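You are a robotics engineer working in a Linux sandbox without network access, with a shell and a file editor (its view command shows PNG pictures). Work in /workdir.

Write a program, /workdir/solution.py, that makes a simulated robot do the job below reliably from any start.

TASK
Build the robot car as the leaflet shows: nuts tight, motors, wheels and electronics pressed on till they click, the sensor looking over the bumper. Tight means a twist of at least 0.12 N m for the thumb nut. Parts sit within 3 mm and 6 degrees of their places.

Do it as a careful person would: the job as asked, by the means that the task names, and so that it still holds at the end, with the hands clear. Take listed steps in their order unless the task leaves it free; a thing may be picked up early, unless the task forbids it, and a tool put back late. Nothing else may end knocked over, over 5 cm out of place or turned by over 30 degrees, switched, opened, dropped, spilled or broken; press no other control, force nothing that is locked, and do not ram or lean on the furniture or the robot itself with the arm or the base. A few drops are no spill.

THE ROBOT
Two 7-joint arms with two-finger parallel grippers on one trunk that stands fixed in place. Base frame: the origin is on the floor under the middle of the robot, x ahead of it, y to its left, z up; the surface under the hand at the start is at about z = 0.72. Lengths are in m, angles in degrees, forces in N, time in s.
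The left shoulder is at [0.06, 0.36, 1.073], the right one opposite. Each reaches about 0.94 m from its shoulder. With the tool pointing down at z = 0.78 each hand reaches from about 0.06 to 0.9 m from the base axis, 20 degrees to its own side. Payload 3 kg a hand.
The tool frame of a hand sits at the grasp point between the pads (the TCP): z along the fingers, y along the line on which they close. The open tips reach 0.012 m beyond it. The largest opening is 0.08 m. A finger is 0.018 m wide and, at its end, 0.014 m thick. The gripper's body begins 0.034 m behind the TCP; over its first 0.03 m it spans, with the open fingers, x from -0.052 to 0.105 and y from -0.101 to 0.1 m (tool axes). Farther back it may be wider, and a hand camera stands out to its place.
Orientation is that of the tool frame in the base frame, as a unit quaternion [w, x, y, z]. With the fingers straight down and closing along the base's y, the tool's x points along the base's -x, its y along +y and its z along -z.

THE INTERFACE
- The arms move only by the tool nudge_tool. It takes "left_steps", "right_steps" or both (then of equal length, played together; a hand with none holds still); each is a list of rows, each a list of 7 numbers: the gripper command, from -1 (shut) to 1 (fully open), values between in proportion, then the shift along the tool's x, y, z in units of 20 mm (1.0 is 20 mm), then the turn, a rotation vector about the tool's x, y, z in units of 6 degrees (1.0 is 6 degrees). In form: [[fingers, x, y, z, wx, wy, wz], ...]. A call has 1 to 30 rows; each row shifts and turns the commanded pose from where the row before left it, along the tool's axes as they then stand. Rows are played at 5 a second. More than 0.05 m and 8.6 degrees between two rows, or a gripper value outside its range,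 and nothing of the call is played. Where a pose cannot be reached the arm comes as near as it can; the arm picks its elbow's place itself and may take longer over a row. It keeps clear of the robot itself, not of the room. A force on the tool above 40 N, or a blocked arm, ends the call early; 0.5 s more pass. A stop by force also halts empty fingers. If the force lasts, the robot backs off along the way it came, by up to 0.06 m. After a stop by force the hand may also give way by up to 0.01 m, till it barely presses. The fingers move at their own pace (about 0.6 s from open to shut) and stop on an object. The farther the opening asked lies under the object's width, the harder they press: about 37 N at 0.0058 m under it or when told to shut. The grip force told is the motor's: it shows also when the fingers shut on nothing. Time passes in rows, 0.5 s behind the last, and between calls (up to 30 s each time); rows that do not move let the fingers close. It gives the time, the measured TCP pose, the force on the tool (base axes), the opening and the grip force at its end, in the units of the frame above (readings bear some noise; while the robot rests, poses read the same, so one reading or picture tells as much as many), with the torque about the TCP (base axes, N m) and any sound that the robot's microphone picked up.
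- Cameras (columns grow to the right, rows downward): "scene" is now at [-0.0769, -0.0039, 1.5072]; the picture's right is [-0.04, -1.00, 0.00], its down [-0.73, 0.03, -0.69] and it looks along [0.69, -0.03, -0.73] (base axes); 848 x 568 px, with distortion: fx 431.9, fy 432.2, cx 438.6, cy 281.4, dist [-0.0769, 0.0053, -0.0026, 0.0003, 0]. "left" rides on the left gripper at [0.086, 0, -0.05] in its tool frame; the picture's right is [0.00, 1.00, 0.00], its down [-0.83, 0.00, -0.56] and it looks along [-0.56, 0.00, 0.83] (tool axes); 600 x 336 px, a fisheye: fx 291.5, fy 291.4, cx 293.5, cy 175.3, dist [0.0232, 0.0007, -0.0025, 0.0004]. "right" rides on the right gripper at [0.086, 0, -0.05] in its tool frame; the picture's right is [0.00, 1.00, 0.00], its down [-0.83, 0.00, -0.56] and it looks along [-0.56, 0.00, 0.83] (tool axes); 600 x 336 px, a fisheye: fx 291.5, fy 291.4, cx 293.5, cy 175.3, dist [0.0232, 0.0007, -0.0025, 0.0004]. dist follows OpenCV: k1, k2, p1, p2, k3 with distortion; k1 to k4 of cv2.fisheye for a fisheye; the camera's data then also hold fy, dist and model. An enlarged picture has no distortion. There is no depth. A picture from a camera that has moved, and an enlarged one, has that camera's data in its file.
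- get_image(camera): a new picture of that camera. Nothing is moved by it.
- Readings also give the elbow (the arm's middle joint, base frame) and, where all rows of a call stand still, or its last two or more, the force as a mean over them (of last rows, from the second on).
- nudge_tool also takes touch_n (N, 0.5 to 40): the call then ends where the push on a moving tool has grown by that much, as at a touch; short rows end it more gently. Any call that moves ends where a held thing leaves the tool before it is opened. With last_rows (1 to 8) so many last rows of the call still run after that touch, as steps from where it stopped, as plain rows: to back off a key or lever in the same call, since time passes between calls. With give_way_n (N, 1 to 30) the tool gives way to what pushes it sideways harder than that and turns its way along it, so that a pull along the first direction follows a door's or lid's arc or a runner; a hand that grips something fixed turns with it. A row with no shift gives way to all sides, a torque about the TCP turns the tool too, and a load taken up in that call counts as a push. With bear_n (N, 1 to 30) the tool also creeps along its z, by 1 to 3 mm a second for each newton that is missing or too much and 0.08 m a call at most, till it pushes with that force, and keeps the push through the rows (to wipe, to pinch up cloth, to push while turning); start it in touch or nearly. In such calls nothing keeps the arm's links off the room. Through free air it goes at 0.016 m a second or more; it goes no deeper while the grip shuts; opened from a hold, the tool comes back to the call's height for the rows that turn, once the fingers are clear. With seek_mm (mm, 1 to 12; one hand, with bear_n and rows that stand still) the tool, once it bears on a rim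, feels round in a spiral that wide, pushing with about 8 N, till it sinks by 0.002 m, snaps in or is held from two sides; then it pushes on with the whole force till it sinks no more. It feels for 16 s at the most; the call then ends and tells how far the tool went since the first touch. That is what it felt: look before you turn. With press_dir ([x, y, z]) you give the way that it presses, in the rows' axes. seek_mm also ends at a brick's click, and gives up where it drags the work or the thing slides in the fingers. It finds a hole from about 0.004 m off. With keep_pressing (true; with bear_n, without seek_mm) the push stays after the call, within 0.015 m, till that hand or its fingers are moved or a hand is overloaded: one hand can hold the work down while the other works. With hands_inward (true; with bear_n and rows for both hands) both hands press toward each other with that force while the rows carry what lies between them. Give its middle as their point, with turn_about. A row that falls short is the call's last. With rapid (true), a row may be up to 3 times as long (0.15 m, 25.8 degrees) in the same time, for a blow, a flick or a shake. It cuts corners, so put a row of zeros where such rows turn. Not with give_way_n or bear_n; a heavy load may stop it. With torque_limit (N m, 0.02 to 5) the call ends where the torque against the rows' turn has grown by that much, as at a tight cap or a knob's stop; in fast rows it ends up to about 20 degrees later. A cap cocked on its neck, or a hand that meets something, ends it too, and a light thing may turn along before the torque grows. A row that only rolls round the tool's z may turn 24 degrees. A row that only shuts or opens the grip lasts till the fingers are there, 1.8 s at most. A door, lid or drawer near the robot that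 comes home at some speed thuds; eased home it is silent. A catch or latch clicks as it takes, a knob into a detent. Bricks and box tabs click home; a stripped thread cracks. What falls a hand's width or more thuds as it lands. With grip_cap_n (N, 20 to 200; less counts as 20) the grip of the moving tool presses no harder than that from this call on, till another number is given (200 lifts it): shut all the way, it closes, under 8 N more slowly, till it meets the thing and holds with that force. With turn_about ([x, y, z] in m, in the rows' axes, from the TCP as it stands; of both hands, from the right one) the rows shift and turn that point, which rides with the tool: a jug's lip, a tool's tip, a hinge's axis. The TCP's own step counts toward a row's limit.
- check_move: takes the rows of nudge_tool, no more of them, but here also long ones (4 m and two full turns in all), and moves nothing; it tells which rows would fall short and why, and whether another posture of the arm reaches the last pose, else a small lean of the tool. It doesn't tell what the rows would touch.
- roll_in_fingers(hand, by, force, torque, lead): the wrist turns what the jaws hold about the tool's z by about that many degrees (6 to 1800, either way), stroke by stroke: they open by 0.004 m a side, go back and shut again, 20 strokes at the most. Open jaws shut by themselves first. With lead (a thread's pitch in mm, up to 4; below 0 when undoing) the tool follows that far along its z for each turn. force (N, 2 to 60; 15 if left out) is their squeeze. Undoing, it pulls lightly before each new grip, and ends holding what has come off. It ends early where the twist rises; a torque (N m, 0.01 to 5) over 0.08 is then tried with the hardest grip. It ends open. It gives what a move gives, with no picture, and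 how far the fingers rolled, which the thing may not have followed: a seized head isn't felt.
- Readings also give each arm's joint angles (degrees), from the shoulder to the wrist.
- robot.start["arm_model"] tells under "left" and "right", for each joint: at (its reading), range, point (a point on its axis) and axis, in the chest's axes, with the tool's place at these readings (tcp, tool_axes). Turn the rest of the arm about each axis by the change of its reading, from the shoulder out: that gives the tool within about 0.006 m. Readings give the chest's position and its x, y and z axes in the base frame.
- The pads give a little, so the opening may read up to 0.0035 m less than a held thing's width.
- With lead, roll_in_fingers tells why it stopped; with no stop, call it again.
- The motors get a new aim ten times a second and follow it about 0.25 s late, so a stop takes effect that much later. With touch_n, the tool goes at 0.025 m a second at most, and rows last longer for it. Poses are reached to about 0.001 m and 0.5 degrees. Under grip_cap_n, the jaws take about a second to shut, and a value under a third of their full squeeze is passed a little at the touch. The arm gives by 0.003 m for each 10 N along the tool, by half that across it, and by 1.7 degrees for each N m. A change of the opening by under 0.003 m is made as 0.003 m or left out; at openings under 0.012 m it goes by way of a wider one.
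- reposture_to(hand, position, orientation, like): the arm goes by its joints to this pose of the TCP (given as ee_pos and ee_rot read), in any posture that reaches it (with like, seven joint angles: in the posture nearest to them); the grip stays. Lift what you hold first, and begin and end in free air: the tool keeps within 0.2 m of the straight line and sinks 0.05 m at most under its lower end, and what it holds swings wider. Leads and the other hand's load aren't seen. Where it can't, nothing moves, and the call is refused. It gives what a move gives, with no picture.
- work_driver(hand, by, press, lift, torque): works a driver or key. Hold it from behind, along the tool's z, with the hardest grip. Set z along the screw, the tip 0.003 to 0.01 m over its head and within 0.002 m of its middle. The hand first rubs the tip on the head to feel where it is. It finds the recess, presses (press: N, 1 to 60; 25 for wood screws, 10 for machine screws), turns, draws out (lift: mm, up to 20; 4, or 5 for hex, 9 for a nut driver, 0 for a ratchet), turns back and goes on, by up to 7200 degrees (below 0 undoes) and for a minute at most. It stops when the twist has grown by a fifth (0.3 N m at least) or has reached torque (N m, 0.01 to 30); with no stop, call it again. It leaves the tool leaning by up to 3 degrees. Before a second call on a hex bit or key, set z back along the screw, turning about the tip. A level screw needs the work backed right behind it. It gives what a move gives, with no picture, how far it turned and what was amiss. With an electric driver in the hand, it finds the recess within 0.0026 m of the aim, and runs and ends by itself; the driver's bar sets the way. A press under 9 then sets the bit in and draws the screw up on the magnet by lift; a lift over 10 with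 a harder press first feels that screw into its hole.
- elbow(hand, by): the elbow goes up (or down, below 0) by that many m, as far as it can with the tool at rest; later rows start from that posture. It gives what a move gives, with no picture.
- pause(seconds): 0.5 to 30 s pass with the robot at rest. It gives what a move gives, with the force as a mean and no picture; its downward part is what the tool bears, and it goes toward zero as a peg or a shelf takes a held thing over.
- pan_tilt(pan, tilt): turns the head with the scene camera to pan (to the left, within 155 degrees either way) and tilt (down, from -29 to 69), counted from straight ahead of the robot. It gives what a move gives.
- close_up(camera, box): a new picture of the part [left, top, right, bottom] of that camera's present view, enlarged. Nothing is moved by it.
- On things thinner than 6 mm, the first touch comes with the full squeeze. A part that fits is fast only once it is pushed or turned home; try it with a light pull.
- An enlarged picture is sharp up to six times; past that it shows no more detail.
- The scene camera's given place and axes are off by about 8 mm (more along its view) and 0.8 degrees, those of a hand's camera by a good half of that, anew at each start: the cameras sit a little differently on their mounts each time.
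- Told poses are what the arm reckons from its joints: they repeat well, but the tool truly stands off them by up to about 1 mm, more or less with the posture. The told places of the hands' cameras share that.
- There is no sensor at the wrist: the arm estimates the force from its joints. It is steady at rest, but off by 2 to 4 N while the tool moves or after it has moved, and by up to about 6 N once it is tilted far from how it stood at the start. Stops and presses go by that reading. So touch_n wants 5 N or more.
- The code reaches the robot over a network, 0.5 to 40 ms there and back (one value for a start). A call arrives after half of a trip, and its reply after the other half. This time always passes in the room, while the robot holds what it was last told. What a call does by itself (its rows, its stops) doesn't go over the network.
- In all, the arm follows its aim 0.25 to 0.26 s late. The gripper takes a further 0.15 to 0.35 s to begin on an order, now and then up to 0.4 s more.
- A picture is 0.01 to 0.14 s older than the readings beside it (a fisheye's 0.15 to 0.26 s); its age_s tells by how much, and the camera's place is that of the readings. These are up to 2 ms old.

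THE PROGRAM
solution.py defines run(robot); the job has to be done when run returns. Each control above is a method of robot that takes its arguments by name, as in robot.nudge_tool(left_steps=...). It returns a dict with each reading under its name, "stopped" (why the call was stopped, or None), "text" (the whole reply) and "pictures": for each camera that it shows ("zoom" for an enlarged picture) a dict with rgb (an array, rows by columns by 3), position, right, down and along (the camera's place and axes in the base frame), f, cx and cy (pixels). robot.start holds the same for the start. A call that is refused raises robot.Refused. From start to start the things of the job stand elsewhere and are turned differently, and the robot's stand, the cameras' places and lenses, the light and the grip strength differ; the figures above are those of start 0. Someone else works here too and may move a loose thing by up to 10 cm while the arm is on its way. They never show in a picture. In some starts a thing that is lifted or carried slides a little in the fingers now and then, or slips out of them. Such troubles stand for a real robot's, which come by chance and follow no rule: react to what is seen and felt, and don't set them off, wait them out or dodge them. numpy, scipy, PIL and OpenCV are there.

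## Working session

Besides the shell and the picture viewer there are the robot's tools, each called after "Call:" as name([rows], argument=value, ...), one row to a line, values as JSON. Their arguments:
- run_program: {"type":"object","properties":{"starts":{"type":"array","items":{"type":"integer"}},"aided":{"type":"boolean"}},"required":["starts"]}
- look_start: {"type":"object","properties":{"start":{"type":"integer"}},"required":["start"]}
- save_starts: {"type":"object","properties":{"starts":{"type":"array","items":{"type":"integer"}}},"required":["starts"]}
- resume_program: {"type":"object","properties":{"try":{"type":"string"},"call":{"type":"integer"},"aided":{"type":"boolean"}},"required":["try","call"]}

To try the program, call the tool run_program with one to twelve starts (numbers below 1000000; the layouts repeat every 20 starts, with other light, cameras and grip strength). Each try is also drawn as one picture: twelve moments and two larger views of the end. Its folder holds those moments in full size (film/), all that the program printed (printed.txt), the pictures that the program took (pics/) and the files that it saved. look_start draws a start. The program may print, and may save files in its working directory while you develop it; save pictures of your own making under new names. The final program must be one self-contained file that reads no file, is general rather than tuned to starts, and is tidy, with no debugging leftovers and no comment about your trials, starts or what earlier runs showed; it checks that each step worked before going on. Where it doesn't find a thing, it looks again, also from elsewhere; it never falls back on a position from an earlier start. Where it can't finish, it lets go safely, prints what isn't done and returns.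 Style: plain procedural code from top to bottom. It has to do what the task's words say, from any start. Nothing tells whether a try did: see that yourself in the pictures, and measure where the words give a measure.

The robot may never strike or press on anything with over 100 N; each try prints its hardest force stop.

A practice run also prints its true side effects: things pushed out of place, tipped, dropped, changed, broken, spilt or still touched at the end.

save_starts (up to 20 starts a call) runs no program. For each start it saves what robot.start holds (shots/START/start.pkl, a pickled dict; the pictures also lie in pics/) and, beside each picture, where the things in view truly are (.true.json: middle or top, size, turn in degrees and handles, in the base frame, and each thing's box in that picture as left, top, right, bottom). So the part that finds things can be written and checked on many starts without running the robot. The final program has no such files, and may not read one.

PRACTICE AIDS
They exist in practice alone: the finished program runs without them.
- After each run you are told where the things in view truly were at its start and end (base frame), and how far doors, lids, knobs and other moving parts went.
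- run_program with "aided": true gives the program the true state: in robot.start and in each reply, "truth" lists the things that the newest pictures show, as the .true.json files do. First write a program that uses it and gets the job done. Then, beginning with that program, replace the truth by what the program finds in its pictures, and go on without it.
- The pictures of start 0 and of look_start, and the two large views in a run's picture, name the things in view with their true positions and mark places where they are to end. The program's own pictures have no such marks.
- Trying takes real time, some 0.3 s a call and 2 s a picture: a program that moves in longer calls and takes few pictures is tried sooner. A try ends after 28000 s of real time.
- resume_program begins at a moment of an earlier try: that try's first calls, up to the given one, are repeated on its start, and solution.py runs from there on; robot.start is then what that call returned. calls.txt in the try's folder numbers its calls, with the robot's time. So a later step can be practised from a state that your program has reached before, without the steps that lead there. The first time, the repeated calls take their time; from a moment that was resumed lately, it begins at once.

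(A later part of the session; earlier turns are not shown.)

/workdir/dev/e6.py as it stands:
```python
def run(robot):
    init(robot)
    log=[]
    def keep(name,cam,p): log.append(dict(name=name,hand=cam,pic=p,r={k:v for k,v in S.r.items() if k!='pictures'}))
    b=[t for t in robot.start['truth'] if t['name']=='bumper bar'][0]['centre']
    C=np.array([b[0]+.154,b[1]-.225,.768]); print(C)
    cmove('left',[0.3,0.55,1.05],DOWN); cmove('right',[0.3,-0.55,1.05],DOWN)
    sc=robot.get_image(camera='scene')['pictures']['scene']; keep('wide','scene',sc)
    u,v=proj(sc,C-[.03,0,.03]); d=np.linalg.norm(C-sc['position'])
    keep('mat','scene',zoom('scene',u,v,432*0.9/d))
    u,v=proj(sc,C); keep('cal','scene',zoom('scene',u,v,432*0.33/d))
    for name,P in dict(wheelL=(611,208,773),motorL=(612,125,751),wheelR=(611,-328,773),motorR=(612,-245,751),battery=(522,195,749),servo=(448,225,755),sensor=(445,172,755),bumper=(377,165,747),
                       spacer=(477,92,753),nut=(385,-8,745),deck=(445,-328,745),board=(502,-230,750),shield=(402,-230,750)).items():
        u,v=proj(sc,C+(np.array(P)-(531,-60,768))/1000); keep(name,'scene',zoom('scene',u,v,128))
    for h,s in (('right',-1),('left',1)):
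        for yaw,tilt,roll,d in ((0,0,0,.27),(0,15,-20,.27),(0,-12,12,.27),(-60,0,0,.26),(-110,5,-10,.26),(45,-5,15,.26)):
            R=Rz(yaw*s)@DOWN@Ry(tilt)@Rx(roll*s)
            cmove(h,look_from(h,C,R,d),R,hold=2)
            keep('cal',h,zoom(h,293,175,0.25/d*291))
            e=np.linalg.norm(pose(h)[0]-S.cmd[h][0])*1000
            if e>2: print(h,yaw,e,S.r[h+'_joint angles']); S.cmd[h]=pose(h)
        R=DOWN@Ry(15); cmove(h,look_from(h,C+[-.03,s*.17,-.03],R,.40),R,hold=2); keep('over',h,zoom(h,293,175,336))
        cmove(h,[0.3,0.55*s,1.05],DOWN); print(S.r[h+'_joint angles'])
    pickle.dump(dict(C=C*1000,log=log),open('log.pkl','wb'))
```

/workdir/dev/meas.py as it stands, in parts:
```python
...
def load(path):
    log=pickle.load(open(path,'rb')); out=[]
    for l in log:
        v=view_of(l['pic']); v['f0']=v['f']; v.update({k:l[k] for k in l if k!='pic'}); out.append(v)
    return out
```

```bash
mkdir -p /workdir/src && cd /workdir && cat > src/a_shapes.py <<'E'
"""Builds the robot car of the leaflet.

Every part is a small model of convex pieces. The head camera finds the parts by colour and outline, the hand cameras
measure them by fitting the models' edges, and a planner picks a grip that can be reached and touches nothing else.
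Lengths are in mm and angles in degrees; a pose is a 4 x 4 matrix. In each part's own axes z is up and -x is the
car's front.
"""
import itertools

import cv2
import numpy as np
from numpy.linalg import inv, norm
from scipy.spatial import ConvexHull
from scipy.spatial.transform import Rotation

HANDS = ("left", "right")
SIDE = {"left": 1, "right": -1}
UP = np.array([0.0, 0.0, 1.0])
PLATE_OVER_MAT = 28.0
MAT_OVER_TABLE = 20.0

# What is known of the robot and the table at present; filled by run().
now = {}


# ---------------------------------------------------------------- poses

def frame(shift=(0, 0, 0), turn=(0, 0, 0)):
    pose = np.eye(4)
    pose[:3, :3] = Rotation.from_rotvec(turn, degrees=True).as_matrix()
    pose[:3, 3] = shift
    return pose


def about(axis, angle):
    return frame(turn=np.eye(3)["xyz".index(axis)] * angle)


def apply(pose, points):
    return np.asarray(points, float) @ pose[:3, :3].T + pose[:3, 3]


def turn_of(pose):
    return Rotation.from_matrix(pose[:3, :3]).as_rotvec(degrees=True)


def placed(pose, position):
    pose = pose.copy()
    pose[:3, 3] = position
    return pose


def stepped(pose, step):
    """The pose shifted by step[:3] and turned by step[3:] about its own origin, both in the outer axes."""
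    return placed(frame(turn=step[3:]) @ pose, pose[:3, 3] + step[:3])


def step_between(start, end):
    return np.r_[end[:3, 3] - start[:3, 3], turn_of(end @ inv(start))]


def lifted(pose, height):
    return frame(UP * height) @ pose


DOWN = about("y", 180)


# ---------------------------------------------------------------- shapes

def outline(u0, u1, v0, v1, radius=0.0):
    if not radius:
        return np.array([[u0, v0], [u1, v0], [u1, v1], [u0, v1]], float)
    corners = ((u1 - radius, v1 - radius), (u0 + radius, v1 - radius), (u0 + radius, v0 + radius),
               (u1 - radius, v0 + radius))
    angles = [np.radians(np.linspace(0, 90, 6) + 90 * k) for k in range(4)]
    return np.vstack([corner + radius * np.c_[np.cos(a), np.sin(a)] for corner, a in zip(corners, angles)])


def circle(u, v, radius):
    angles = np.linspace(0, 2 * np.pi, 32 if radius > 4 else 16, endpoint=False)
    return np.c_[u + radius * np.cos(angles), v + radius * np.sin(angles)]


def level(flat, height, axis=2):
    return np.insert(np.asarray(flat, float), axis, height, axis=1)


def prism(flat, low, high, axis=2):
    return np.r_[level(flat, low, axis), level(flat, high, axis)]


def box(x0, x1, y0, y1, z0, z1, radius=0.0):
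    return prism(outline(x0, x1, y0, y1, radius), z0, z1)


def rod(u, v, profile, axis=2):
    return np.vstack([level(circle(u, v, radius), height, axis) for height, radius in profile])


def pocket(x0, x1, y0, y1, z0, z1):
    """Four walls with a lead-in at the top."""
    walls = []
    for axis, ends, span in ((1, (x0, x1), (y0, y1)), (0, (y0, y1), (x0, x1))):
        for end, inward in zip(ends, (1, -1)):
            section = [(end, z0), (end + 2 * inward, z0), (end + 2 * inward, z1 - 2.5), (end + 0.8 * inward, z1),
                       (end, z1)]
            walls.append(("soft", prism(section, *span, axis)))
    return walls


def mark(flat, height, axis=2, facing=1):
    return "mark", level(flat, height, axis), np.eye(3)[axis] * facing


def build(pieces):
    """Edges and solids of a shape. A 'hard' piece shows its creases, a 'soft' one only its silhouette, a 'plain' one
    shows nothing and only hides, and a 'mark' is a flat outline."""
    edges, solids, corners = [], [], []
    for style, points, *facing in pieces:
        if style == "mark":
            edges += [(*a, *b, *facing[0], *facing[0], 1) for a, b in zip(points, np.roll(points, -1, 0))]
            continue
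        hull = ConvexHull(points)
        planes = hull.equations
        solids.append(np.unique(planes.round(5), axis=0))
        corners.append(points[hull.vertices])
        for face, k in itertools.product(range(len(planes) * (style != "plain")), range(3)):
            other = hull.neighbors[face, k]
            bend = planes[face, :3] @ planes[other, :3]
            if other > face and bend < 0.99995:
                a, b = points[np.delete(hull.simplices[face], k)]
                edges.append((*a, *b, *planes[face, :3], *planes[other, :3], style == "hard" and bend < 0.6))
    edges = np.array(edges, float).reshape(-1, 13)
    points = np.vstack(corners)
    middle = (points.min(0) + points.max(0)) / 2
    return dict(a=edges[:, :3], b=edges[:, 3:6], faces=(edges[:, 6:9], edges[:, 9:12]), crease=edges[:, 12] > 0,
                solids=solids, corners=corners, points=points, middle=middle,
                radius=norm(points - middle, axis=1).max())


STUDS = [(x, y) for x in (78, -66) for y in (19, -19)]
STUD_TOP = 37.4


def chassis_shape():
    pieces = [("hard", box(-96, 96, -50, 50, -3.5, 0, 8.3)), mark(circle(-60, 0, 2.7), 0), mark(circle(36, 0, 2.7), 0)]
    pieces += pocket(-53, -10.7, -36.7, 36.7, 0, 5.5)
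    for x, y in STUDS:
        pieces += [("soft", rod(x, y, [(27.5, 2.5), (35.65, 2.5), (STUD_TOP, 1.4)])),
                   ("plain", rod(x, y, [(0, 2.3), (27.5, 2.3)])), mark(circle(x, y, 1.4), STUD_TOP + 0.01)]
    for y in (38, -38):
        pieces += pocket(14.5, 81, y - 11.85, y + 11.85, 0, 5.6) + [mark(outline(24, 60, y - 7.5, y + 7.5), 0)]
    pieces += [("soft", rod(-88, y, [(0, 2.45), (6.8, 2.45), (8.8, 1.45)])) for y in (32, -32)]
    return build(pieces)


def motor_shape(side):
    def can(x0, x1, radius, half):
        angles = np.linspace(-1, 1, 7) * np.arcsin(half / radius)
        arc = radius * np.c_[np.sin(angles), np.cos(angles)]
        return "soft", prism(np.r_[arc, -arc] + (0, 11.1), x0, x1, 0)

    shaft = [(side * y, radius) for y, radius in ((13.3, 2.75), (20.8, 2.75), (22.6, 1.75))]
    return build([("soft", prism(outline(-30.5, 5.9, 0, 22.2, 2.6), -9.45, 9.45, 1)),
                  can(5.9, 17.6, 11.1, 8.76), can(17.6, 30.75, 10, 7.74),
                  ("soft", rod(-19.5, 11.1, [(side * 9.45, 4.2), (side * 13.3, 4.2)], 1)),
                  ("soft", rod(-19.5, 11.1, shaft, 1)), mark(outline(-14, -1, -9.45, 9.45), 22.3)]
                 + [mark(outline(-14, -1, 3, 22.2), 9.55 * s, 1, s) for s in (1, -1)])


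def wheel_shape():
    """The hub's bore is on the side of -y."""
    half = [(12.75, 28.8), (11.55, 31.15), (7.75, 32.7)]
    return build([("soft", rod(0, 0, half + [(0, 33)] + [(-y, r) for y, r in half], 1)),
                  mark(circle(0, 0, 24.8), 12.8, 1), mark(circle(0, 0, 24.8), -12.8, 1, -1),
                  mark(circle(0, 0, 6.07), -12.8, 1, -1)])


def battery_shape():
    rings = [level(outline(-18.7 + k, 18.7 - k, k, 19.3 - k, 9.6 - k), y, 1)
             for y, k in ((-33.9, 1.2), (-32.7, 0), (32.7, 0), (33.9, 1.2))]
    return build([("soft", np.vstack(rings)), mark(outline(-8.5, 8.5, -22, 22), 19.35)])


def deck_shape():
    pieces = [("hard", box(-84, 84, -28, 28, 0, 3.4, 6))] + pocket(-48.8, -22.2, -8.42, 8.42, 3.4, 10)
    for s in (1, -1):
        pieces += [("soft", box(-55, 55, s * 25.7, s * 28, 3.4, 9.4))]
        pieces += [mark(circle(x, s * 19, 2.83), 3.4) for x in (-72, 72)]
        for x in (0, 52):
            pieces += [("hard", rod(x, s * 19, [(3.4, 2.95), (12.25, 2.95)])),
                       ("soft", rod(x, s * 19, [(12.25, 1.47), (15.7, 1.47), (17.2, 0.7)]))]
    return build(pieces)


def servo_shape():
    return build([("hard", box(-11.3, 11.3, -5.9, 5.9, 0, 22.1)), ("hard", box(-16, 16, -5.9, 5.9, 15.1, 17.5)),
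                  ("hard", rod(-5.5, 0, [(22.1, 5.9), (26, 5.9)])), ("soft", rod(1.45, 0, [(22.1, 2.8), (26, 2.8)])),
                  ("soft", rod(-5.5, 0, [(26, 2.43), (30, 2.43), (31.2, 1.63)]))])


def board_shape():
    return build([("hard", box(-30, 30, -24, 24, 0, 1.6, 3)), ("soft", box(-19.3, 19.3, 19.3, 23.75, 1.6, 10)),
                  ("soft", box(-14.25, 14.25, -23.75, -19.3, 1.6, 10)), ("soft", box(22.8, 30.15, -4.4, 4.4, 1.6, 4.8)),
                  mark(outline(-3, 9, -6, 6), 2.9), mark(circle(14, -11, 2.4), 7.6)]
                 + [mark(circle(x, y, 1.75), 1.6) for x in (26, -26) for y in (19, -19)])


def shield_shape():
    return build([("hard", box(-26, 26, -24, 24, 8.2, 9.86, 2.5)), ("soft", box(-17.7, 17.7, 20.2, 22.7, 9.86, 16.2)),
                  ("soft", box(-12.6, 12.6, -22.7, -20.2, 9.86, 16.2)), ("hard", box(-24.9, -16.9, -21, 21, 9.86, 18.9)),
                  ("soft", box(-5, 13, -10, 10, 9.86, 18.7)), ("plain", box(-17, 17, 21.1, 21.8, 0, 8.2)),
                  ("plain", box(-12, 12, -21.8, -21.1, 0, 8.2))]
                 + [mark(circle(-20.9, y, 1.9), 19) for y in np.arange(-17.5, 18, 7)])


def sensor_shape():
    pieces = [("hard", box(-10.1, 10.1, -13, 13, 0, 6.7, 3)), ("hard", box(-0.55, 1, -22.4, 22.4, 8.7, 29.7)),
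              ("hard", prism(outline(-23.4, 23.4, 8.3, 30.2, 1), 1, 5, 0))]
    for y in (13, -13):
        pieces += [("soft", rod(y, 19.2, [(-12.5, 8), (-0.55, 8)], 0)), mark(circle(y, 19.2, 6.4), -12.51, 0, -1)]
    return build(pieces)


def tube_shape(radius, height, bore):
    return build([("hard", rod(0, 0, [(0, radius), (height, radius)])), mark(circle(0, 0, bore), height),
                  mark(circle(0, 0, bore), 0, 2, -1)])


def finger_shape():
    """The finger on the side of +y, with its pad at y = 0."""
    return build([("plain", box(-9, 9, 0, 14, -5.5, 12)),
                  ("plain", np.r_[level(outline(-9, 9, 8, 14), -5.5), level(outline(-10.5, 10.5, 17, 25), -22)]),
                  ("plain", box(-10.5, 10.5, 10, 25, -34, -22))])


SHAPES = {
    "chassis": chassis_shape(), "red motor": motor_shape(1), "blue motor": motor_shape(-1), "wheel": wheel_shape(),
    "bumper": build([("hard", box(-6.5, 6.5, -45.9, 45.9, 0, 13.8, 5.2))]
                    + [mark(circle(0, y, 2.94), 13.8) for y in (32, -32)]),
    "battery": battery_shape(), "spacer": tube_shape(6.1, 26, 3.6), "deck": deck_shape(),
    "nut": tube_shape(8.85, 10.6, 2.58), "servo": servo_shape(), "board": board_shape(), "shield": shield_shape(),
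    "sensor": sensor_shape(), "finger": finger_shape(),
    "cradle": build([("plain", box(-26, 26, -20, 20, -33, -18))]),
}
E
cat > src/b_vision.py <<'E'


# ---------------------------------------------------------------- fitting shapes to pictures

def view_of(picture, camera, mount):
    """A picture made ready for fitting. 'told' is the camera's pose as the robot gives it, 'eye' the corrected one."""
    told = frame(np.array(picture["position"]) * 1000)
    told[:3, :3] = Rotation.from_matrix(np.c_[picture["right"], picture["down"], picture["along"]]).as_matrix()
    image = cv2.GaussianBlur(np.sqrt(picture["rgb"].astype(np.float32) / 255 + 0.01) * 255, (0, 0), 0.7)
    return dict(camera=camera, told=told, eye=told @ mount, f=picture["f"], rgb=picture["rgb"], image=image,
                centre=np.array([picture["cx"], picture["cy"]]), blockers=[])


def project(view, points):
    seen = apply(inv(view["eye"]), points)
    return view["centre"] + view["f"] * seen[..., :2] / np.maximum(seen[..., 2:], 1)


def ray_point(view, pixel, height):
    """Where the ray of that pixel meets the level plane at that height."""
    ray = view["eye"][:3, :3] @ np.r_[(pixel - view["centre"]) / view["f"], 1]
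    return view["eye"][:3, 3] + ray * (height - view["eye"][2, 3]) / ray[2]


def pixel_size(view, shape, pose):
    return max(apply(inv(view["eye"]) @ pose, shape["middle"])[2], 30) / view["f"]


def hidden(shape, eye, points, grow):
    rays = points - eye
    length = norm(rays, axis=1)
    result = np.zeros(len(points), bool)
    off_axis = norm(np.cross(rays, shape["middle"] - eye), axis=1) / length
    near = np.nonzero(off_axis < shape["radius"] + 2)[0]
    for planes in shape["solids"] if len(near) else ():
        slope = rays[near] @ planes[:, :3].T + 1e-9
        hit = -(planes[:, :3] @ eye + planes[:, 3] - grow) / slope
        enter, leave = np.where(slope < 0, hit, -np.inf).max(1), np.where(slope > 0, hit, np.inf).min(1)
        result[near] |= (enter < leave) & (enter * length[near] < length[near] - 0.25) & (leave > 0)
    return result


def visible_edges(view, shape, pose, gap=4.0):
    """Points on the edges that the view should show: where they are, their pixels and the edges' normals there."""
    eye = apply(inv(pose), view["eye"][:3, 3])
    first, second = (((eye - shape["a"]) * face).sum(1) > 0 for face in shape["faces"])
    shown = (first != second) | (first & second & shape["crease"])
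    a, b = shape["a"][shown], shape["b"][shown]
    span = project(view, apply(pose, b)) - project(view, apply(pose, a))
    lengths = np.clip(norm(span, axis=1), 1e-6, 2000)
    ends = np.r_[0, np.cumsum(lengths)]
    stops = np.arange(gap / 2, ends[-1], gap)
    edge = np.searchsorted(ends, stops) - 1
    local = a[edge] + (b - a)[edge] * ((stops - ends[edge]) / lengths[edge])[:, None]
    points = apply(pose, local)
    pixels = project(view, points)
    keep = ((pixels > 4) & (pixels < np.array(view["image"].shape[1::-1]) - 5)).all(1)
    keep[keep] = ~hidden(shape, eye, local[keep], -0.05)
    for other, where, grow in view["blockers"]:
        back = inv(where)
        keep[keep] = ~hidden(other, apply(back, view["eye"][:3, 3]), apply(back, points[keep]), grow)
    normals = span[edge[keep]][:, ::-1] * (-1, 1)
    return points[keep], pixels[keep], normals / (norm(normals, axis=1)[:, None] + 1e-9)


def nearest_edges(image, pixels, normals, reach):
    """For each point, how far along its normal the picture's best edge lies, and how strong that is."""
    steps = np.arange(-reach - 1.5, reach + 1.51, 0.5)
    profile = 0
    for aside in (-1.5, 0, 1.5):
        at = (pixels + aside * normals[:, ::-1] * (1, -1))[:, None] + steps[None, :, None] * normals[:, None]
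        profile += cv2.remap(image, at.astype(np.float32), None, cv2.INTER_LINEAR, borderMode=cv2.BORDER_REPLICATE) / 3
    slope, steps = norm(profile[:, 4:] - profile[:, :-4], axis=2), steps[3:-3]
    before, here, after = slope[:, :-2], slope[:, 1:-1], slope[:, 2:]
    merit = ((here >= before) & (here > after)) * here / (here + 15) * np.exp(-0.5 * (steps / reach) ** 2)
    best = np.arange(len(pixels)), merit.argmax(1)
    fine = 0.25 * (before - after)[best] / np.minimum((before - 2 * here + after)[best], -1e-6)
    found = merit[best] > 0
    return np.where(found, steps[best[1]] + fine, 0), np.where(found, here[best], 0)


def edge_equations(view, shape, pose, reach):
    """Weighted least-squares rows that tie a small step of the pose to the edges found within reach pixels."""
    points, pixels, normals = visible_edges(view, shape, pose)
    if len(points) < 8:
        return np.zeros((0, 6)), np.zeros(0)
    offsets, strength = nearest_edges(view["image"], pixels, normals, reach)
    seen = apply(inv(view["eye"]), points)
    pull = np.c_[normals, -(normals * seen[:, :2]).sum(1) / seen[:, 2]] * (view["f"] / seen[:, 2:])
    pull = pull @ view["eye"][:3, :3].T
    noise = np.hypot(0.5, 0.15 / pixel_size(view, shape, pose)) * np.sqrt(max(len(points) / 60, 1))
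    weight = np.clip(strength / 15, 0, 1) / np.sqrt(1 + (3 * offsets / reach) ** 2) / noise
    return np.c_[pull, np.radians(np.cross(points - pose[:3, 3], pull))] * weight[:, None], offsets * weight


def fit(views, shape, guess, spread, reach=2.5, start=None):
    """The pose that lays the shape's edges on those of the pictures. It keeps near the guess by spread (three shifts
    and three turns) and looks for edges up to reach mm away."""
    pose = guess if start is None else start
    stiffness = np.diag(1 / np.array(spread, float))
    for distance in np.geomspace(reach, min(reach, 0.5), 7):
        parts = [edge_equations(view, shape, pose, max(distance / pixel_size(view, shape, pose), 2)) for view in views]
        rows = np.vstack([p[0] for p in parts] + [stiffness])
        wanted = np.concatenate([p[1] for p in parts] + [stiffness @ step_between(pose, guess)])
        pose = stepped(pose, np.linalg.lstsq(rows, wanted, rcond=None)[0])
    return pose


def edge_maps(image):
    """How clearly each pixel is an edge, from 0 to 1, for twelve directions of the edge's normal."""
    across, down = (cv2.Sobel(image, cv2.CV_32F, *order, scale=0.25) for order in ((1, 0), (0, 1)))
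    xx, xy, yy = (cv2.GaussianBlur((a * b).sum(2), (0, 0), 0.8) for a, b in ((across, across), (across, down),
                                                                             (down, down)))
    noise = float(np.sqrt(np.median(xx + yy)))
    maps = []
    for angle in np.arange(12) * np.pi / 12:
        c, s = float(np.cos(angle)), float(np.sin(angle))
        along = np.maximum(c * c * xx + 2 * c * s * xy + s * s * yy, 0)
        clear = np.maximum(np.sqrt(along) - 2 * np.sqrt(np.maximum(xx + yy - along, 0)) - 0.5 * noise, 0)
        maps.append(clear / (clear + 2 * noise + 2))
    return np.array(maps)


def direction_bins(normals):
    return np.round(np.arctan2(normals[:, 1], normals[:, 0]) * 12 / np.pi).astype(int) % 12


def shrunk(view, scale):
    """The view at a lower resolution, with its edge maps."""
    scale = min(1.0, 2 ** (np.round(2 * np.log2(scale)) / 2))
    sizes = view.setdefault("sizes", {})
    if scale not in sizes:
        image = cv2.resize(view["image"], None, fx=scale, fy=scale, interpolation=cv2.INTER_AREA)
        sizes[scale] = dict(image=image, maps=edge_maps(image))
    return dict(view, f=view["f"] * scale, centre=(view["centre"] + 0.5) * scale - 0.5, **sizes[scale])


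def agreement(view, shape, pose):
    """How well the picture shows the shape at that pose, from 0 to 1."""
    small = shrunk(view, pixel_size(view, shape, pose) / 0.3)
    _, pixels, normals = visible_edges(small, shape, pose, 2.0)
    column, row = np.round(pixels).astype(int).T
    return small["maps"][direction_bins(normals), row, column].sum() / max(len(pixels), 30)


def search(view, shape, guesses, reach, keep=1):
    """Slides each guessed pose over the picture by up to reach mm; the best few, moved level to where they match."""
    small = shrunk(view, pixel_size(view, shape, guesses[0]) / max(shape["radius"] / 50, 0.5))
    limit = int(reach / pixel_size(small, shape, guesses[0])) + 1
    maps = np.pad(small["maps"], ((0, 0), (limit, limit), (limit, limit)))
    windows = np.lib.stride_tricks.sliding_window_view(maps, (2 * limit + 1,) * 2, (1, 2))
    found = []
    for pose in guesses:
        _, pixels, normals = visible_edges(small, shape, pose)
        column, row = np.round(pixels).astype(int).T
        votes = cv2.GaussianBlur(windows[direction_bins(normals), row, column].sum(0), (0, 0), 0.7)
        shift = np.array(np.unravel_index(votes.argmax(), votes.shape))[::-1] - limit
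        middle = apply(pose, shape["middle"])
        moved = ray_point(small, project(small, middle) + shift, middle[2]) - middle
        found.append((votes.max() / (len(pixels) + 10), frame(moved) @ pose))
    return [pose for _, pose in sorted(found, key=lambda f: -f[0])[:keep]]


def fit_mount(views, car, mount, car_spread, mount_spread):
    """Fits the chassis' pose and the camera's error on its mount together, to pictures from several sides."""
    shape, guess = SHAPES["chassis"], car
    stiffness = np.diag(1 / np.r_[car_spread, mount_spread])
    for reach in (12, 10, 8, 6, 4, 3, 2, 2):
        rows = [stiffness]
        wanted = [stiffness @ np.r_[step_between(car, guess), step_between(mount, np.eye(4))]]
        for view in views:
            view["eye"] = view["told"] @ mount
            own, offsets = edge_equations(view, shape, car, reach)
            lever = np.radians(np.cross(car[:3, 3] - view["eye"][:3, 3], own[:, :3]))
            axes = view["told"][:3, :3]
            rows.append(np.c_[own, -own[:, :3] @ axes, -(own[:, 3:] + lever) @ axes])
            wanted.append(offsets)
        step = np.linalg.lstsq(np.vstack(rows), np.concatenate(wanted), rcond=None)[0]
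        car, mount = stepped(car, step[:6]), stepped(mount, step[6:])
    for view in views:
        view["eye"] = view["told"] @ mount
    return car, mount
E
cat > dev/tv.py <<'E'
import os; os.environ['OMP_NUM_THREADS']='1'; os.environ['OPENBLAS_NUM_THREADS']='1'
import glob,pickle,time,sys,re
for f in sorted(glob.glob('/workdir/src/[a-y]_*.py')): exec(compile(open(f).read(),f,'exec'))
np.set_printoptions(precision=2,suppress=True,linewidth=200)
def v6(M): return np.r_[M[:3,3],turn_of(M)]
def draw(v,items,gain=1.2,gap=4):
    im=(255*(v['rgb']/255.)**(1/gain)).astype(np.uint8)
    for k,(sh,p) in enumerate(items):
        for x,y in visible_edges(v,SHAPES[sh] if isinstance(sh,str) else sh,p,gap)[1]:
            cv2.circle(im,(int(round(x*8)),int(round(y*8))),6,((0,255,0),(255,0,255),(255,255,0),(0,255,255))[k%4],-1,cv2.LINE_AA,3)
    return im
def save(ims,path,cols=3,scale=1):
    ims=[cv2.resize(i,None,fx=scale,fy=scale,interpolation=cv2.INTER_AREA) for i in ims]
    H=max(i.shape[0] for i in ims);W=max(i.shape[1] for i in ims)
    o=np.zeros((H*((len(ims)+cols-1)//cols),W*min(cols,len(ims)),3),np.uint8)
    for k,i in enumerate(ims): o[(k//cols)*H:(k//cols)*H+i.shape[0],(k%cols)*W:(k%cols)*W+i.shape[1]]=i
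    cv2.imwrite(path,o[...,::-1])
E
cat > /tmp/t1.py <<'E'
exec(open('/workdir/dev/tv.py').read())
out={}
for f in sorted(glob.glob('/workdir/runs/008_*/log.pkl')):
    D=pickle.load(open(f,'rb')); L=D['log']; C=frame(D['C']); res={}
    for h in HANDS:
        t0=time.time()
        vs=[view_of(l['pic'],h,np.eye(4)) for l in L if l['name']=='cal' and l['hand']==h]
        car=stepped(C,[15,-12,0,0,0,0]); mount=np.eye(4); sh=SHAPES['chassis']; q=[]
        for k,v in enumerate(vs):
            v['eye']=v['told']@mount
            if k==0:
                p=search(v,sh,[stepped(car,[0,0,dz,0,0,a]) for a in(-4,0,4) for dz in(-10,0,10)],45)[0]
                car=fit([v],sh,p,[20,20,20,1,1,5],5)
            else:
                p=fit([v],sh,search(v,sh,[car],25)[0],[20,20,20,1,1,2],5)
                v['own']=p
            v['own']=car if k==0 else p
            q.append(agreement(v,sh,v['own']))
        from scipy.optimize import least_squares
        def r(x):
            c=stepped(car,np.r_[x[:3],0,0,x[3]]); m=frame(x[4:7],x[7:])
            return np.concatenate([step_between(v['told']@m@inv(v['told'])@v['own'],c)*[1,1,.5,1,1,2] for v in vs]+[x[4:7]/10,x[7:]])
        x=least_squares(r,np.zeros(10)).x; car0=stepped(car,np.r_[x[:3],0,0,x[3]]); m0=frame(x[4:7],x[7:])
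        car0=placed(about('z',turn_of(car0)[2]),car0[:3,3])
        car,mount=fit_mount(vs,car0,m0,[20,20,20,.05,.05,5],[8,8,8,.6,.6,.6])
        print(f[14:26],h,'car',step_between(C,car),'mount',v6(mount),'d0',v6(m0)-v6(mount),np.array([agreement(v,sh,car) for v in vs]),round(time.time()-t0,1))
        res[h]=(car,mount)
    out[f]=res
pickle.dump(out,open('/tmp/cal.pkl','wb'))
E
python3 /tmp/t1.py
```

```text
008_start12/ left car [-2.18  0.39  1.66  0.02  0.03 -0.76] mount [ 0.77 -3.92  4.99 -0.41 -0.26  0.19] d0 [-0.87  1.96 -2.7  -0.04  0.12  0.5 ] [0.61 0.52 0.64 0.65 0.64 0.68] 1.9
008_start12/ right car [-0.01 -0.22 -0.45 -0.    0.05 -0.07] mount [-1.38 -1.84  2.68 -0.36  0.14 -0.29] d0 [ 0.64  2.73 -0.55  0.35 -0.02  0.3 ] [0.69 0.69 0.69 0.69 0.7  0.7 ] 1.5
008_start16/ left car [-1.24  0.33  0.36  0.01  0.03  0.29] mount [-5.83 -2.39 -2.33  0.08 -0.16 -0.26] d0 [-0.91  1.05  1.23 -0.07  0.04  0.42] [0.41 0.67 0.68 0.66 0.65 0.7 ] 1.6
008_start16/ right car [ 2.33  0.52  0.74 -0.05 -0.01  0.72] mount [-2.92  3.18 -1.45  0.3  -0.06 -0.45] d0 [-0.44  0.04  1.88 -0.04  0.17  0.4 ] [0.64 0.59 0.69 0.66 0.68 0.69] 1.6
008_start26/ left car [-1.05  0.65 -0.16  0.01  0.05  0.02] mount [-0.53  2.95  2.97  0.04 -0.19  0.07] d0 [-1.19 -1.23 -0.53 -0.45  0.25  0.05] [0.65 0.69 0.66 0.63 0.63 0.69] 1.7
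008_start26/ right car [-0.57 -0.17 -0.87  0.    0.04 -0.1 ] mount [ 2.71 -5.35 -2.49 -0.46 -0.05  0.59] d0 [-1.01  5.39 -0.08  0.83  0.27 -0.72] [0.61 0.62 0.63 0.62 0.62 0.65] 1.6
008_start35/ left car [-1.56  1.13 -0.4   0.    0.02 -0.18] mount [-0.84 -2.02  2.22  0.18 -0.32  0.05] d0 [-1.47 -0.52 -3.82 -0.73  0.22  0.23] [0.69 0.63 0.71 0.7  0.68 0.73] 1.5
008_start35/ right car [-0.08 -0.35 -0.6   0.01  0.03 -0.57] mount [ 7.58  1.54  4.72 -0.53 -0.11  0.06] d0 [-0.61 -0.35 -0.59 -0.24  0.2  -0.19] [0.72 0.75 0.71 0.71 0.72 0.75] 1.5
008_start38/ left car [ 1.15 -0.75 -0.16  0.    0.03 -0.08] mount [ 5.11 -1.35  0.19 -0.16  0.01  0.09] d0 [-0.2   3.29  0.92  0.39  0.02 -0.  ] [0.53 0.58 0.55 0.55 0.54 0.61] 1.6
008_start38/ right car [ 0.31  0.69  0.44 -0.02 -0.   -0.3 ] mount [ 4.57  0.76 -0.72 -0.11 -0.3   0.16] d0 [-0.99  2.76 -0.21  0.36  0.35 -0.16] [0.61 0.66 0.61 0.63 0.63 0.66] 1.6
008_start4/l left car [-0.63 -0.27 -0.24  0.02  0.01 -0.  ] mount [-2.3   4.2  -1.19  0.03  0.53  0.15] d0 [ 0.94 -1.99 -0.21 -0.58 -0.25  0.2 ] [0.72 0.77 0.73 0.71 0.71 0.75] 1.6
008_start4/l right car [ 1.48 -0.09 -0.29 -0.01 -0.01  0.09] mount [-0.95  1.46 -1.65  0.13 -0.34  0.11] d0 [-0.89  3.52  0.34  0.56  0.18 -0.28] [0.65 0.66 0.67 0.67 0.66 0.68] 1.6
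008_start7/l left car [-0.51 -0.03  0.47  0.03 -0.01 -0.38] mount [-3.07 -0.75  1.19  0.27 -0.16 -0.08] d0 [-0.49  0.52 -0.07 -0.09  0.03 -0.08] [0.7  0.74 0.71 0.72 0.7  0.74] 1.6
008_start7/l right car [ 0.28 -0.2   1.1   0.01  0.01 -0.13] mount [ 3.38  3.78  4.77  0.06 -0.15 -0.12] d0 [-0.07 -1.47 -1.19 -0.61  0.09 -0.01] [0.63 0.57 0.65 0.65 0.64 0.69] 1.7
008_start9/l left car [-1.48 -1.22  0.15  0.    0.02 -0.02] mount [ 1.53 -1.59  1.42  0.09  0.14 -0.06] d0 [-0.88 -0.19 -3.31 -0.59  0.15  0.7 ] [0.71 0.6  0.72 0.71 0.7  0.74] 1.7
008_start9/l right car [ 1.13 -0.23 -0.69 -0.01  0.02  0.21] mount [-3.11  3.07 14.18  0.21 -0.1  -0.29] d0 [-0.76 -0.33  1.94  0.19  0.13  0.38] [0.55 0.77 0.72 0.74 0.72 0.76] 1.7
```

```bash
cd /workdir && cat > /tmp/t2.py <<'E'
exec(open('/workdir/dev/tv.py').read())
log=pickle.load(open('/workdir/runs/007_start8/log.pkl','rb'))
ims=[]
for l in log[8:12]:
    v=view_of(l['pic'],'right',frame((0.2,-0.6,-2.6))); r=l['r']; w,x,y,z=r['right_ee_rot']; M=np.eye(4); M[:3,:3]=Rotation.from_quat([x,y,z,w]).as_matrix(); M[:3,3]=np.array(r['right_ee_pos'])*1000
    wd=r['right_width']*1000; print(v6(inv(M)@v['told']),wd)
    sh=build([('hard',box(-8.8,8.8,0,8.2,-5.5,12)),('hard',box(-8.8,8.8,8.2,13.3,-5.5,12))])
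    ims.append(draw(v,[(sh,M@frame((0,wd/2,0))),(sh,M@about('z',180)@frame((0,wd/2,0)))],gain=2,gap=8)[300:])
save(ims,'/tmp/a.png',2,1.5)
E
python3 /tmp/t2.py
```

```text
[ 86.5    0.47 -50.45 -26.85 -26.84  87.17] 0.0
[ 86.4    0.47 -50.45 -26.85 -26.84  87.17] 10.0
[ 86.4    0.47 -50.45 -26.85 -26.83  87.18] 20.0
[ 86.4    0.47 -50.45 -26.85 -26.84  87.17] 40.0
```

View /tmp/a.png

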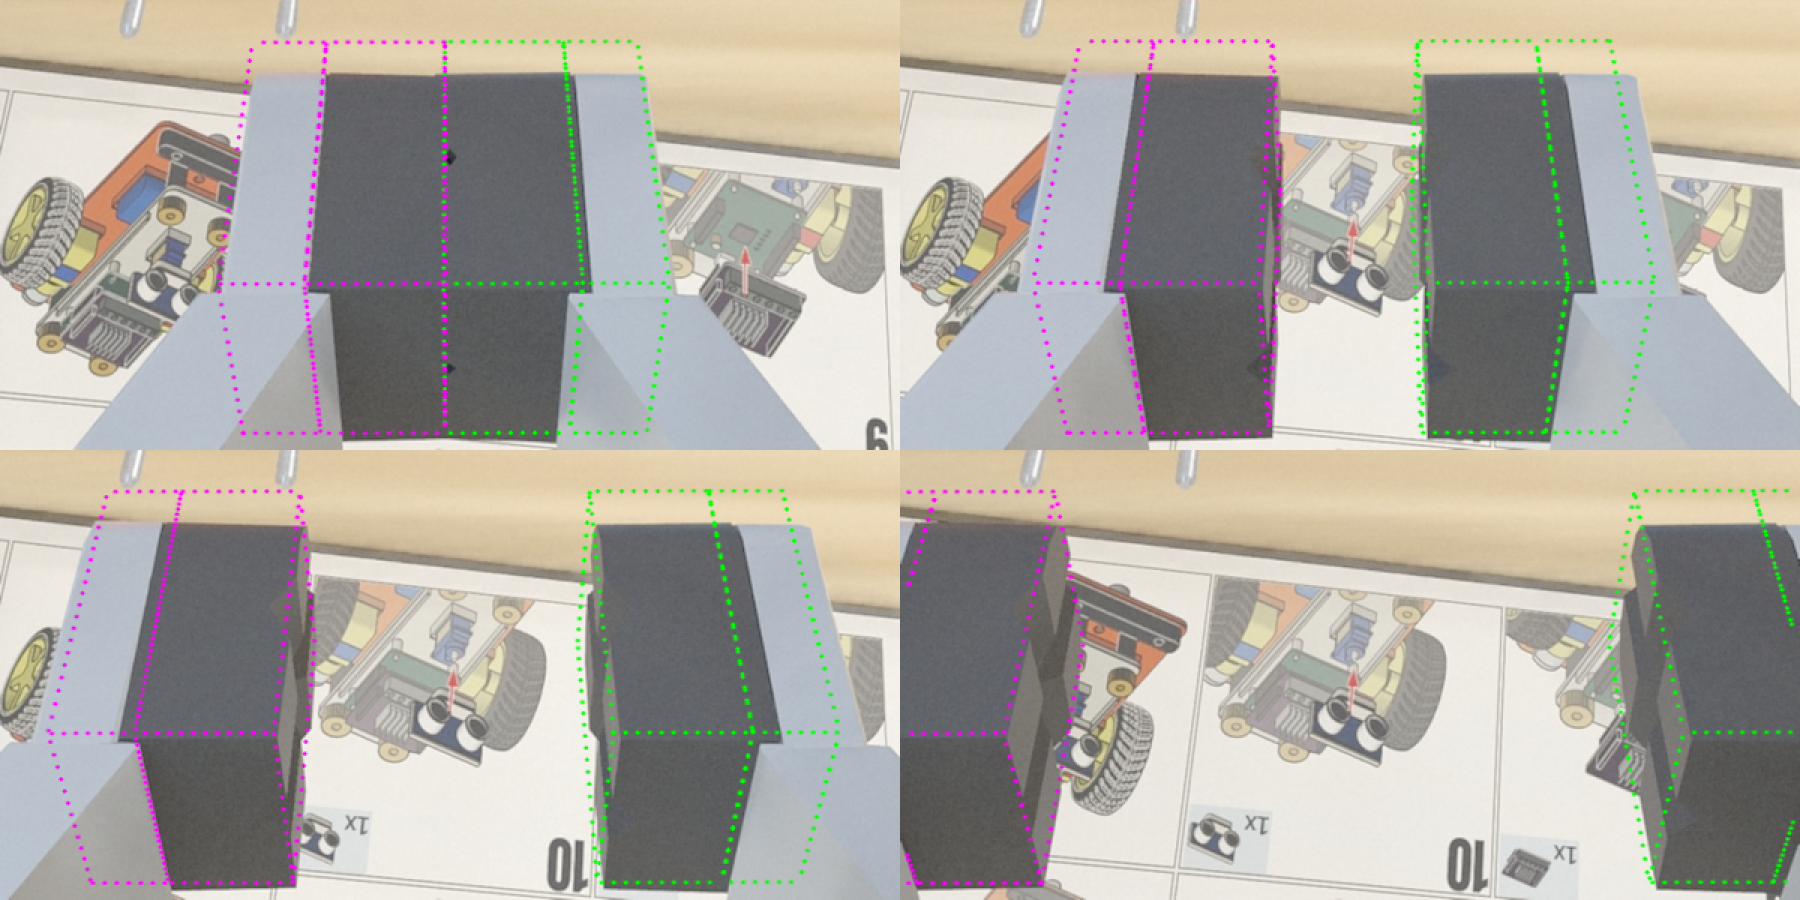

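```bash
cd /workdir && cat >> dev/tv.py <<'E'
KIT=[('wheel',(611,208,773),0),('wheel',(611,-328,773),180),('red motor',(612,125,740),0),('blue motor',(612,-245,740),0),('battery',(522,195,740),0),('servo',(448.4,225,740),0),('sensor',(444.7,172,740),90),('bumper',(377,165,740),0),
 ('spacer',(522,115,740),0),('spacer',(492,70,740),0),('spacer',(462,115,740),0),('spacer',(432,70,740),0),('nut',(385,18,740),0),('nut',(385,-34,740),0),('nut',(385,-86,740),0),('nut',(385,-138,740),0),('deck',(445,-328,740),0),('board',(502,-230,747.4),0),('shield',(402,-230,740),0)]
def kit(C): return [(k,frame(np.array(p)-(531,-60,768)+C,(0,0,a))) for k,p,a in KIT]
def sil(v,sh,p):
    m=np.zeros(v['rgb'].shape[:2],np.uint8)
    for c in sh['corners']: cv2.fillConvexPoly(m,cv2.convexHull(np.round(project(v,apply(p,c))).astype(np.int32)),1)
    return m>0
E
cat > /tmp/t3.py <<'E'
exec(open('/workdir/dev/tv.py').read())
acc={}; ims=[]
for f in sorted(glob.glob('/workdir/runs/008_*/log.pkl')):
    D=pickle.load(open(f,'rb')); L=D['log']; C=frame(D['C']); sh=SHAPES['chassis']
    v=view_of([l for l in L if l['name']=='cal'][0]['pic'],'scene',np.eye(4))
    p=fit([v],sh,search(v,sh,[stepped(C,[0,0,0,0,0,a]) for a in(-4,0,4)],50)[0],[20,20,20,1,1,5],5)
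    m0=inv(v['told'])@C@inv(p)@v['told']
    car,mount=fit_mount([v],C,m0,[.01]*6,[10,10,15,1,1,1])
    w=view_of([l for l in L if l['name']=='mat'][0]['pic'],'scene',mount)
    rgb=w['rgb'].astype(np.float32); mat=np.median(rgb[rgb[...,2]>1.2*rgb[...,0]+5],0)
    err=[]; K=kit(D['C'])
    n=(rgb/mat*np.array([85,125,170],np.float32)).clip(0,400)
    n=cv2.GaussianBlur(n,(0,0),1); hsv=cv2.cvtColor(n,cv2.COLOR_RGB2HSV)
    for k,p in K+[('chassis',C)]:
        q=fit([w],SHAPES[k],search(w,SHAPES[k],[p],8)[0],[5,5,.1,.1,.1,3]); err.append(step_between(p,q)[:2])
        m=cv2.erode(sil(w,SHAPES[k],q).astype(np.uint8),np.ones((3,3)))>0
        acc.setdefault(k,[]).append(hsv[m])
    acc.setdefault('wood',[]).append(hsv[:60:3,:100:3].reshape(-1,3)); 
    mm=sil(w,build([('plain',box(-170,110,-300,300,-29,-28))]),C)
    for k,p in K+[('chassis',C)]: mm&=cv2.dilate(sil(w,SHAPES[k],p).astype(np.uint8),np.ones((9,9)))==0
    acc.setdefault('mat',[]).append(hsv[mm][::10])
    print(f[14:26],'mat',mat,'mount',v6(mount),'err',np.abs(err).max(0),round(agreement(v,sh,car),2))
W=300
for k,a in acc.items():
    a=np.vstack(a); a=a[np.random.default_rng(0).integers(0,len(a),4000)]
    im=np.full((W,2*W,3),255,np.uint8)
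    for h,s,v in a:
        c=cv2.cvtColor(np.array([[[h,s,min(v,230)]]],np.float32),cv2.COLOR_HSV2RGB)[0,0]
        cv2.circle(im,(int(h/360*W),int(W-1-s*(W-1))),1,tuple(int(x) for x in c),-1); cv2.circle(im,(W+int(min(v,299)),int(W-1-s*(W-1))),1,tuple(int(x) for x in c),-1)
    for x in range(0,600,50): cv2.line(im,(x,0),(x,W),(0,0,0) if x%300==0 else (200,200,200))
    for y in range(0,300,60): cv2.line(im,(0,y),(600,y),(200,200,200) if y else (0,0,0))
    cv2.putText(im,k,(100,15),0,.5,(0,0,0)); ims.append(im)
save(ims,'/tmp/a.png',3)
E
python3 /tmp/t3.py
```

```text
008_start12/ mat [ 75. 106. 138.] mount [-5.45 -4.09 -2.5   0.18 -0.51 -0.82] err [1.93 0.48] 0.69
008_start16/ mat [105. 144. 190.] mount [ -0.53  -4.93 -10.99   0.4   -0.    -0.13] err [1.73 0.93] 0.73
008_start26/ mat [ 76. 110. 151.] mount [-2.65  1.42 26.66  0.    0.31  0.6 ] err [1.07 0.54] 0.73
008_start35/ mat [ 88. 122. 163.] mount [ 0.21  1.84 -0.2  -0.88 -0.33 -0.15] err [1.88 0.69] 0.77
008_start38/ mat [ 80. 108. 134.] mount [-5.6   3.54  3.38  0.18 -0.26  0.  ] err [1.59 0.78] 0.72
008_start4/l mat [100. 126. 156.] mount [-1.8   0.41  8.31 -0.15 -0.06  0.01] err [1.53 0.57] 0.71
008_start7/l mat [121. 163. 197.] mount [-1.76 -2.35  0.98  0.41  0.37  0.1 ] err [1.46 1.06] 0.75
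008_start9/l mat [125. 168. 218.] mount [  3.03  -5.36 -12.88   1.28   0.33   0.2 ] err [1.48 0.96] 0.7
```

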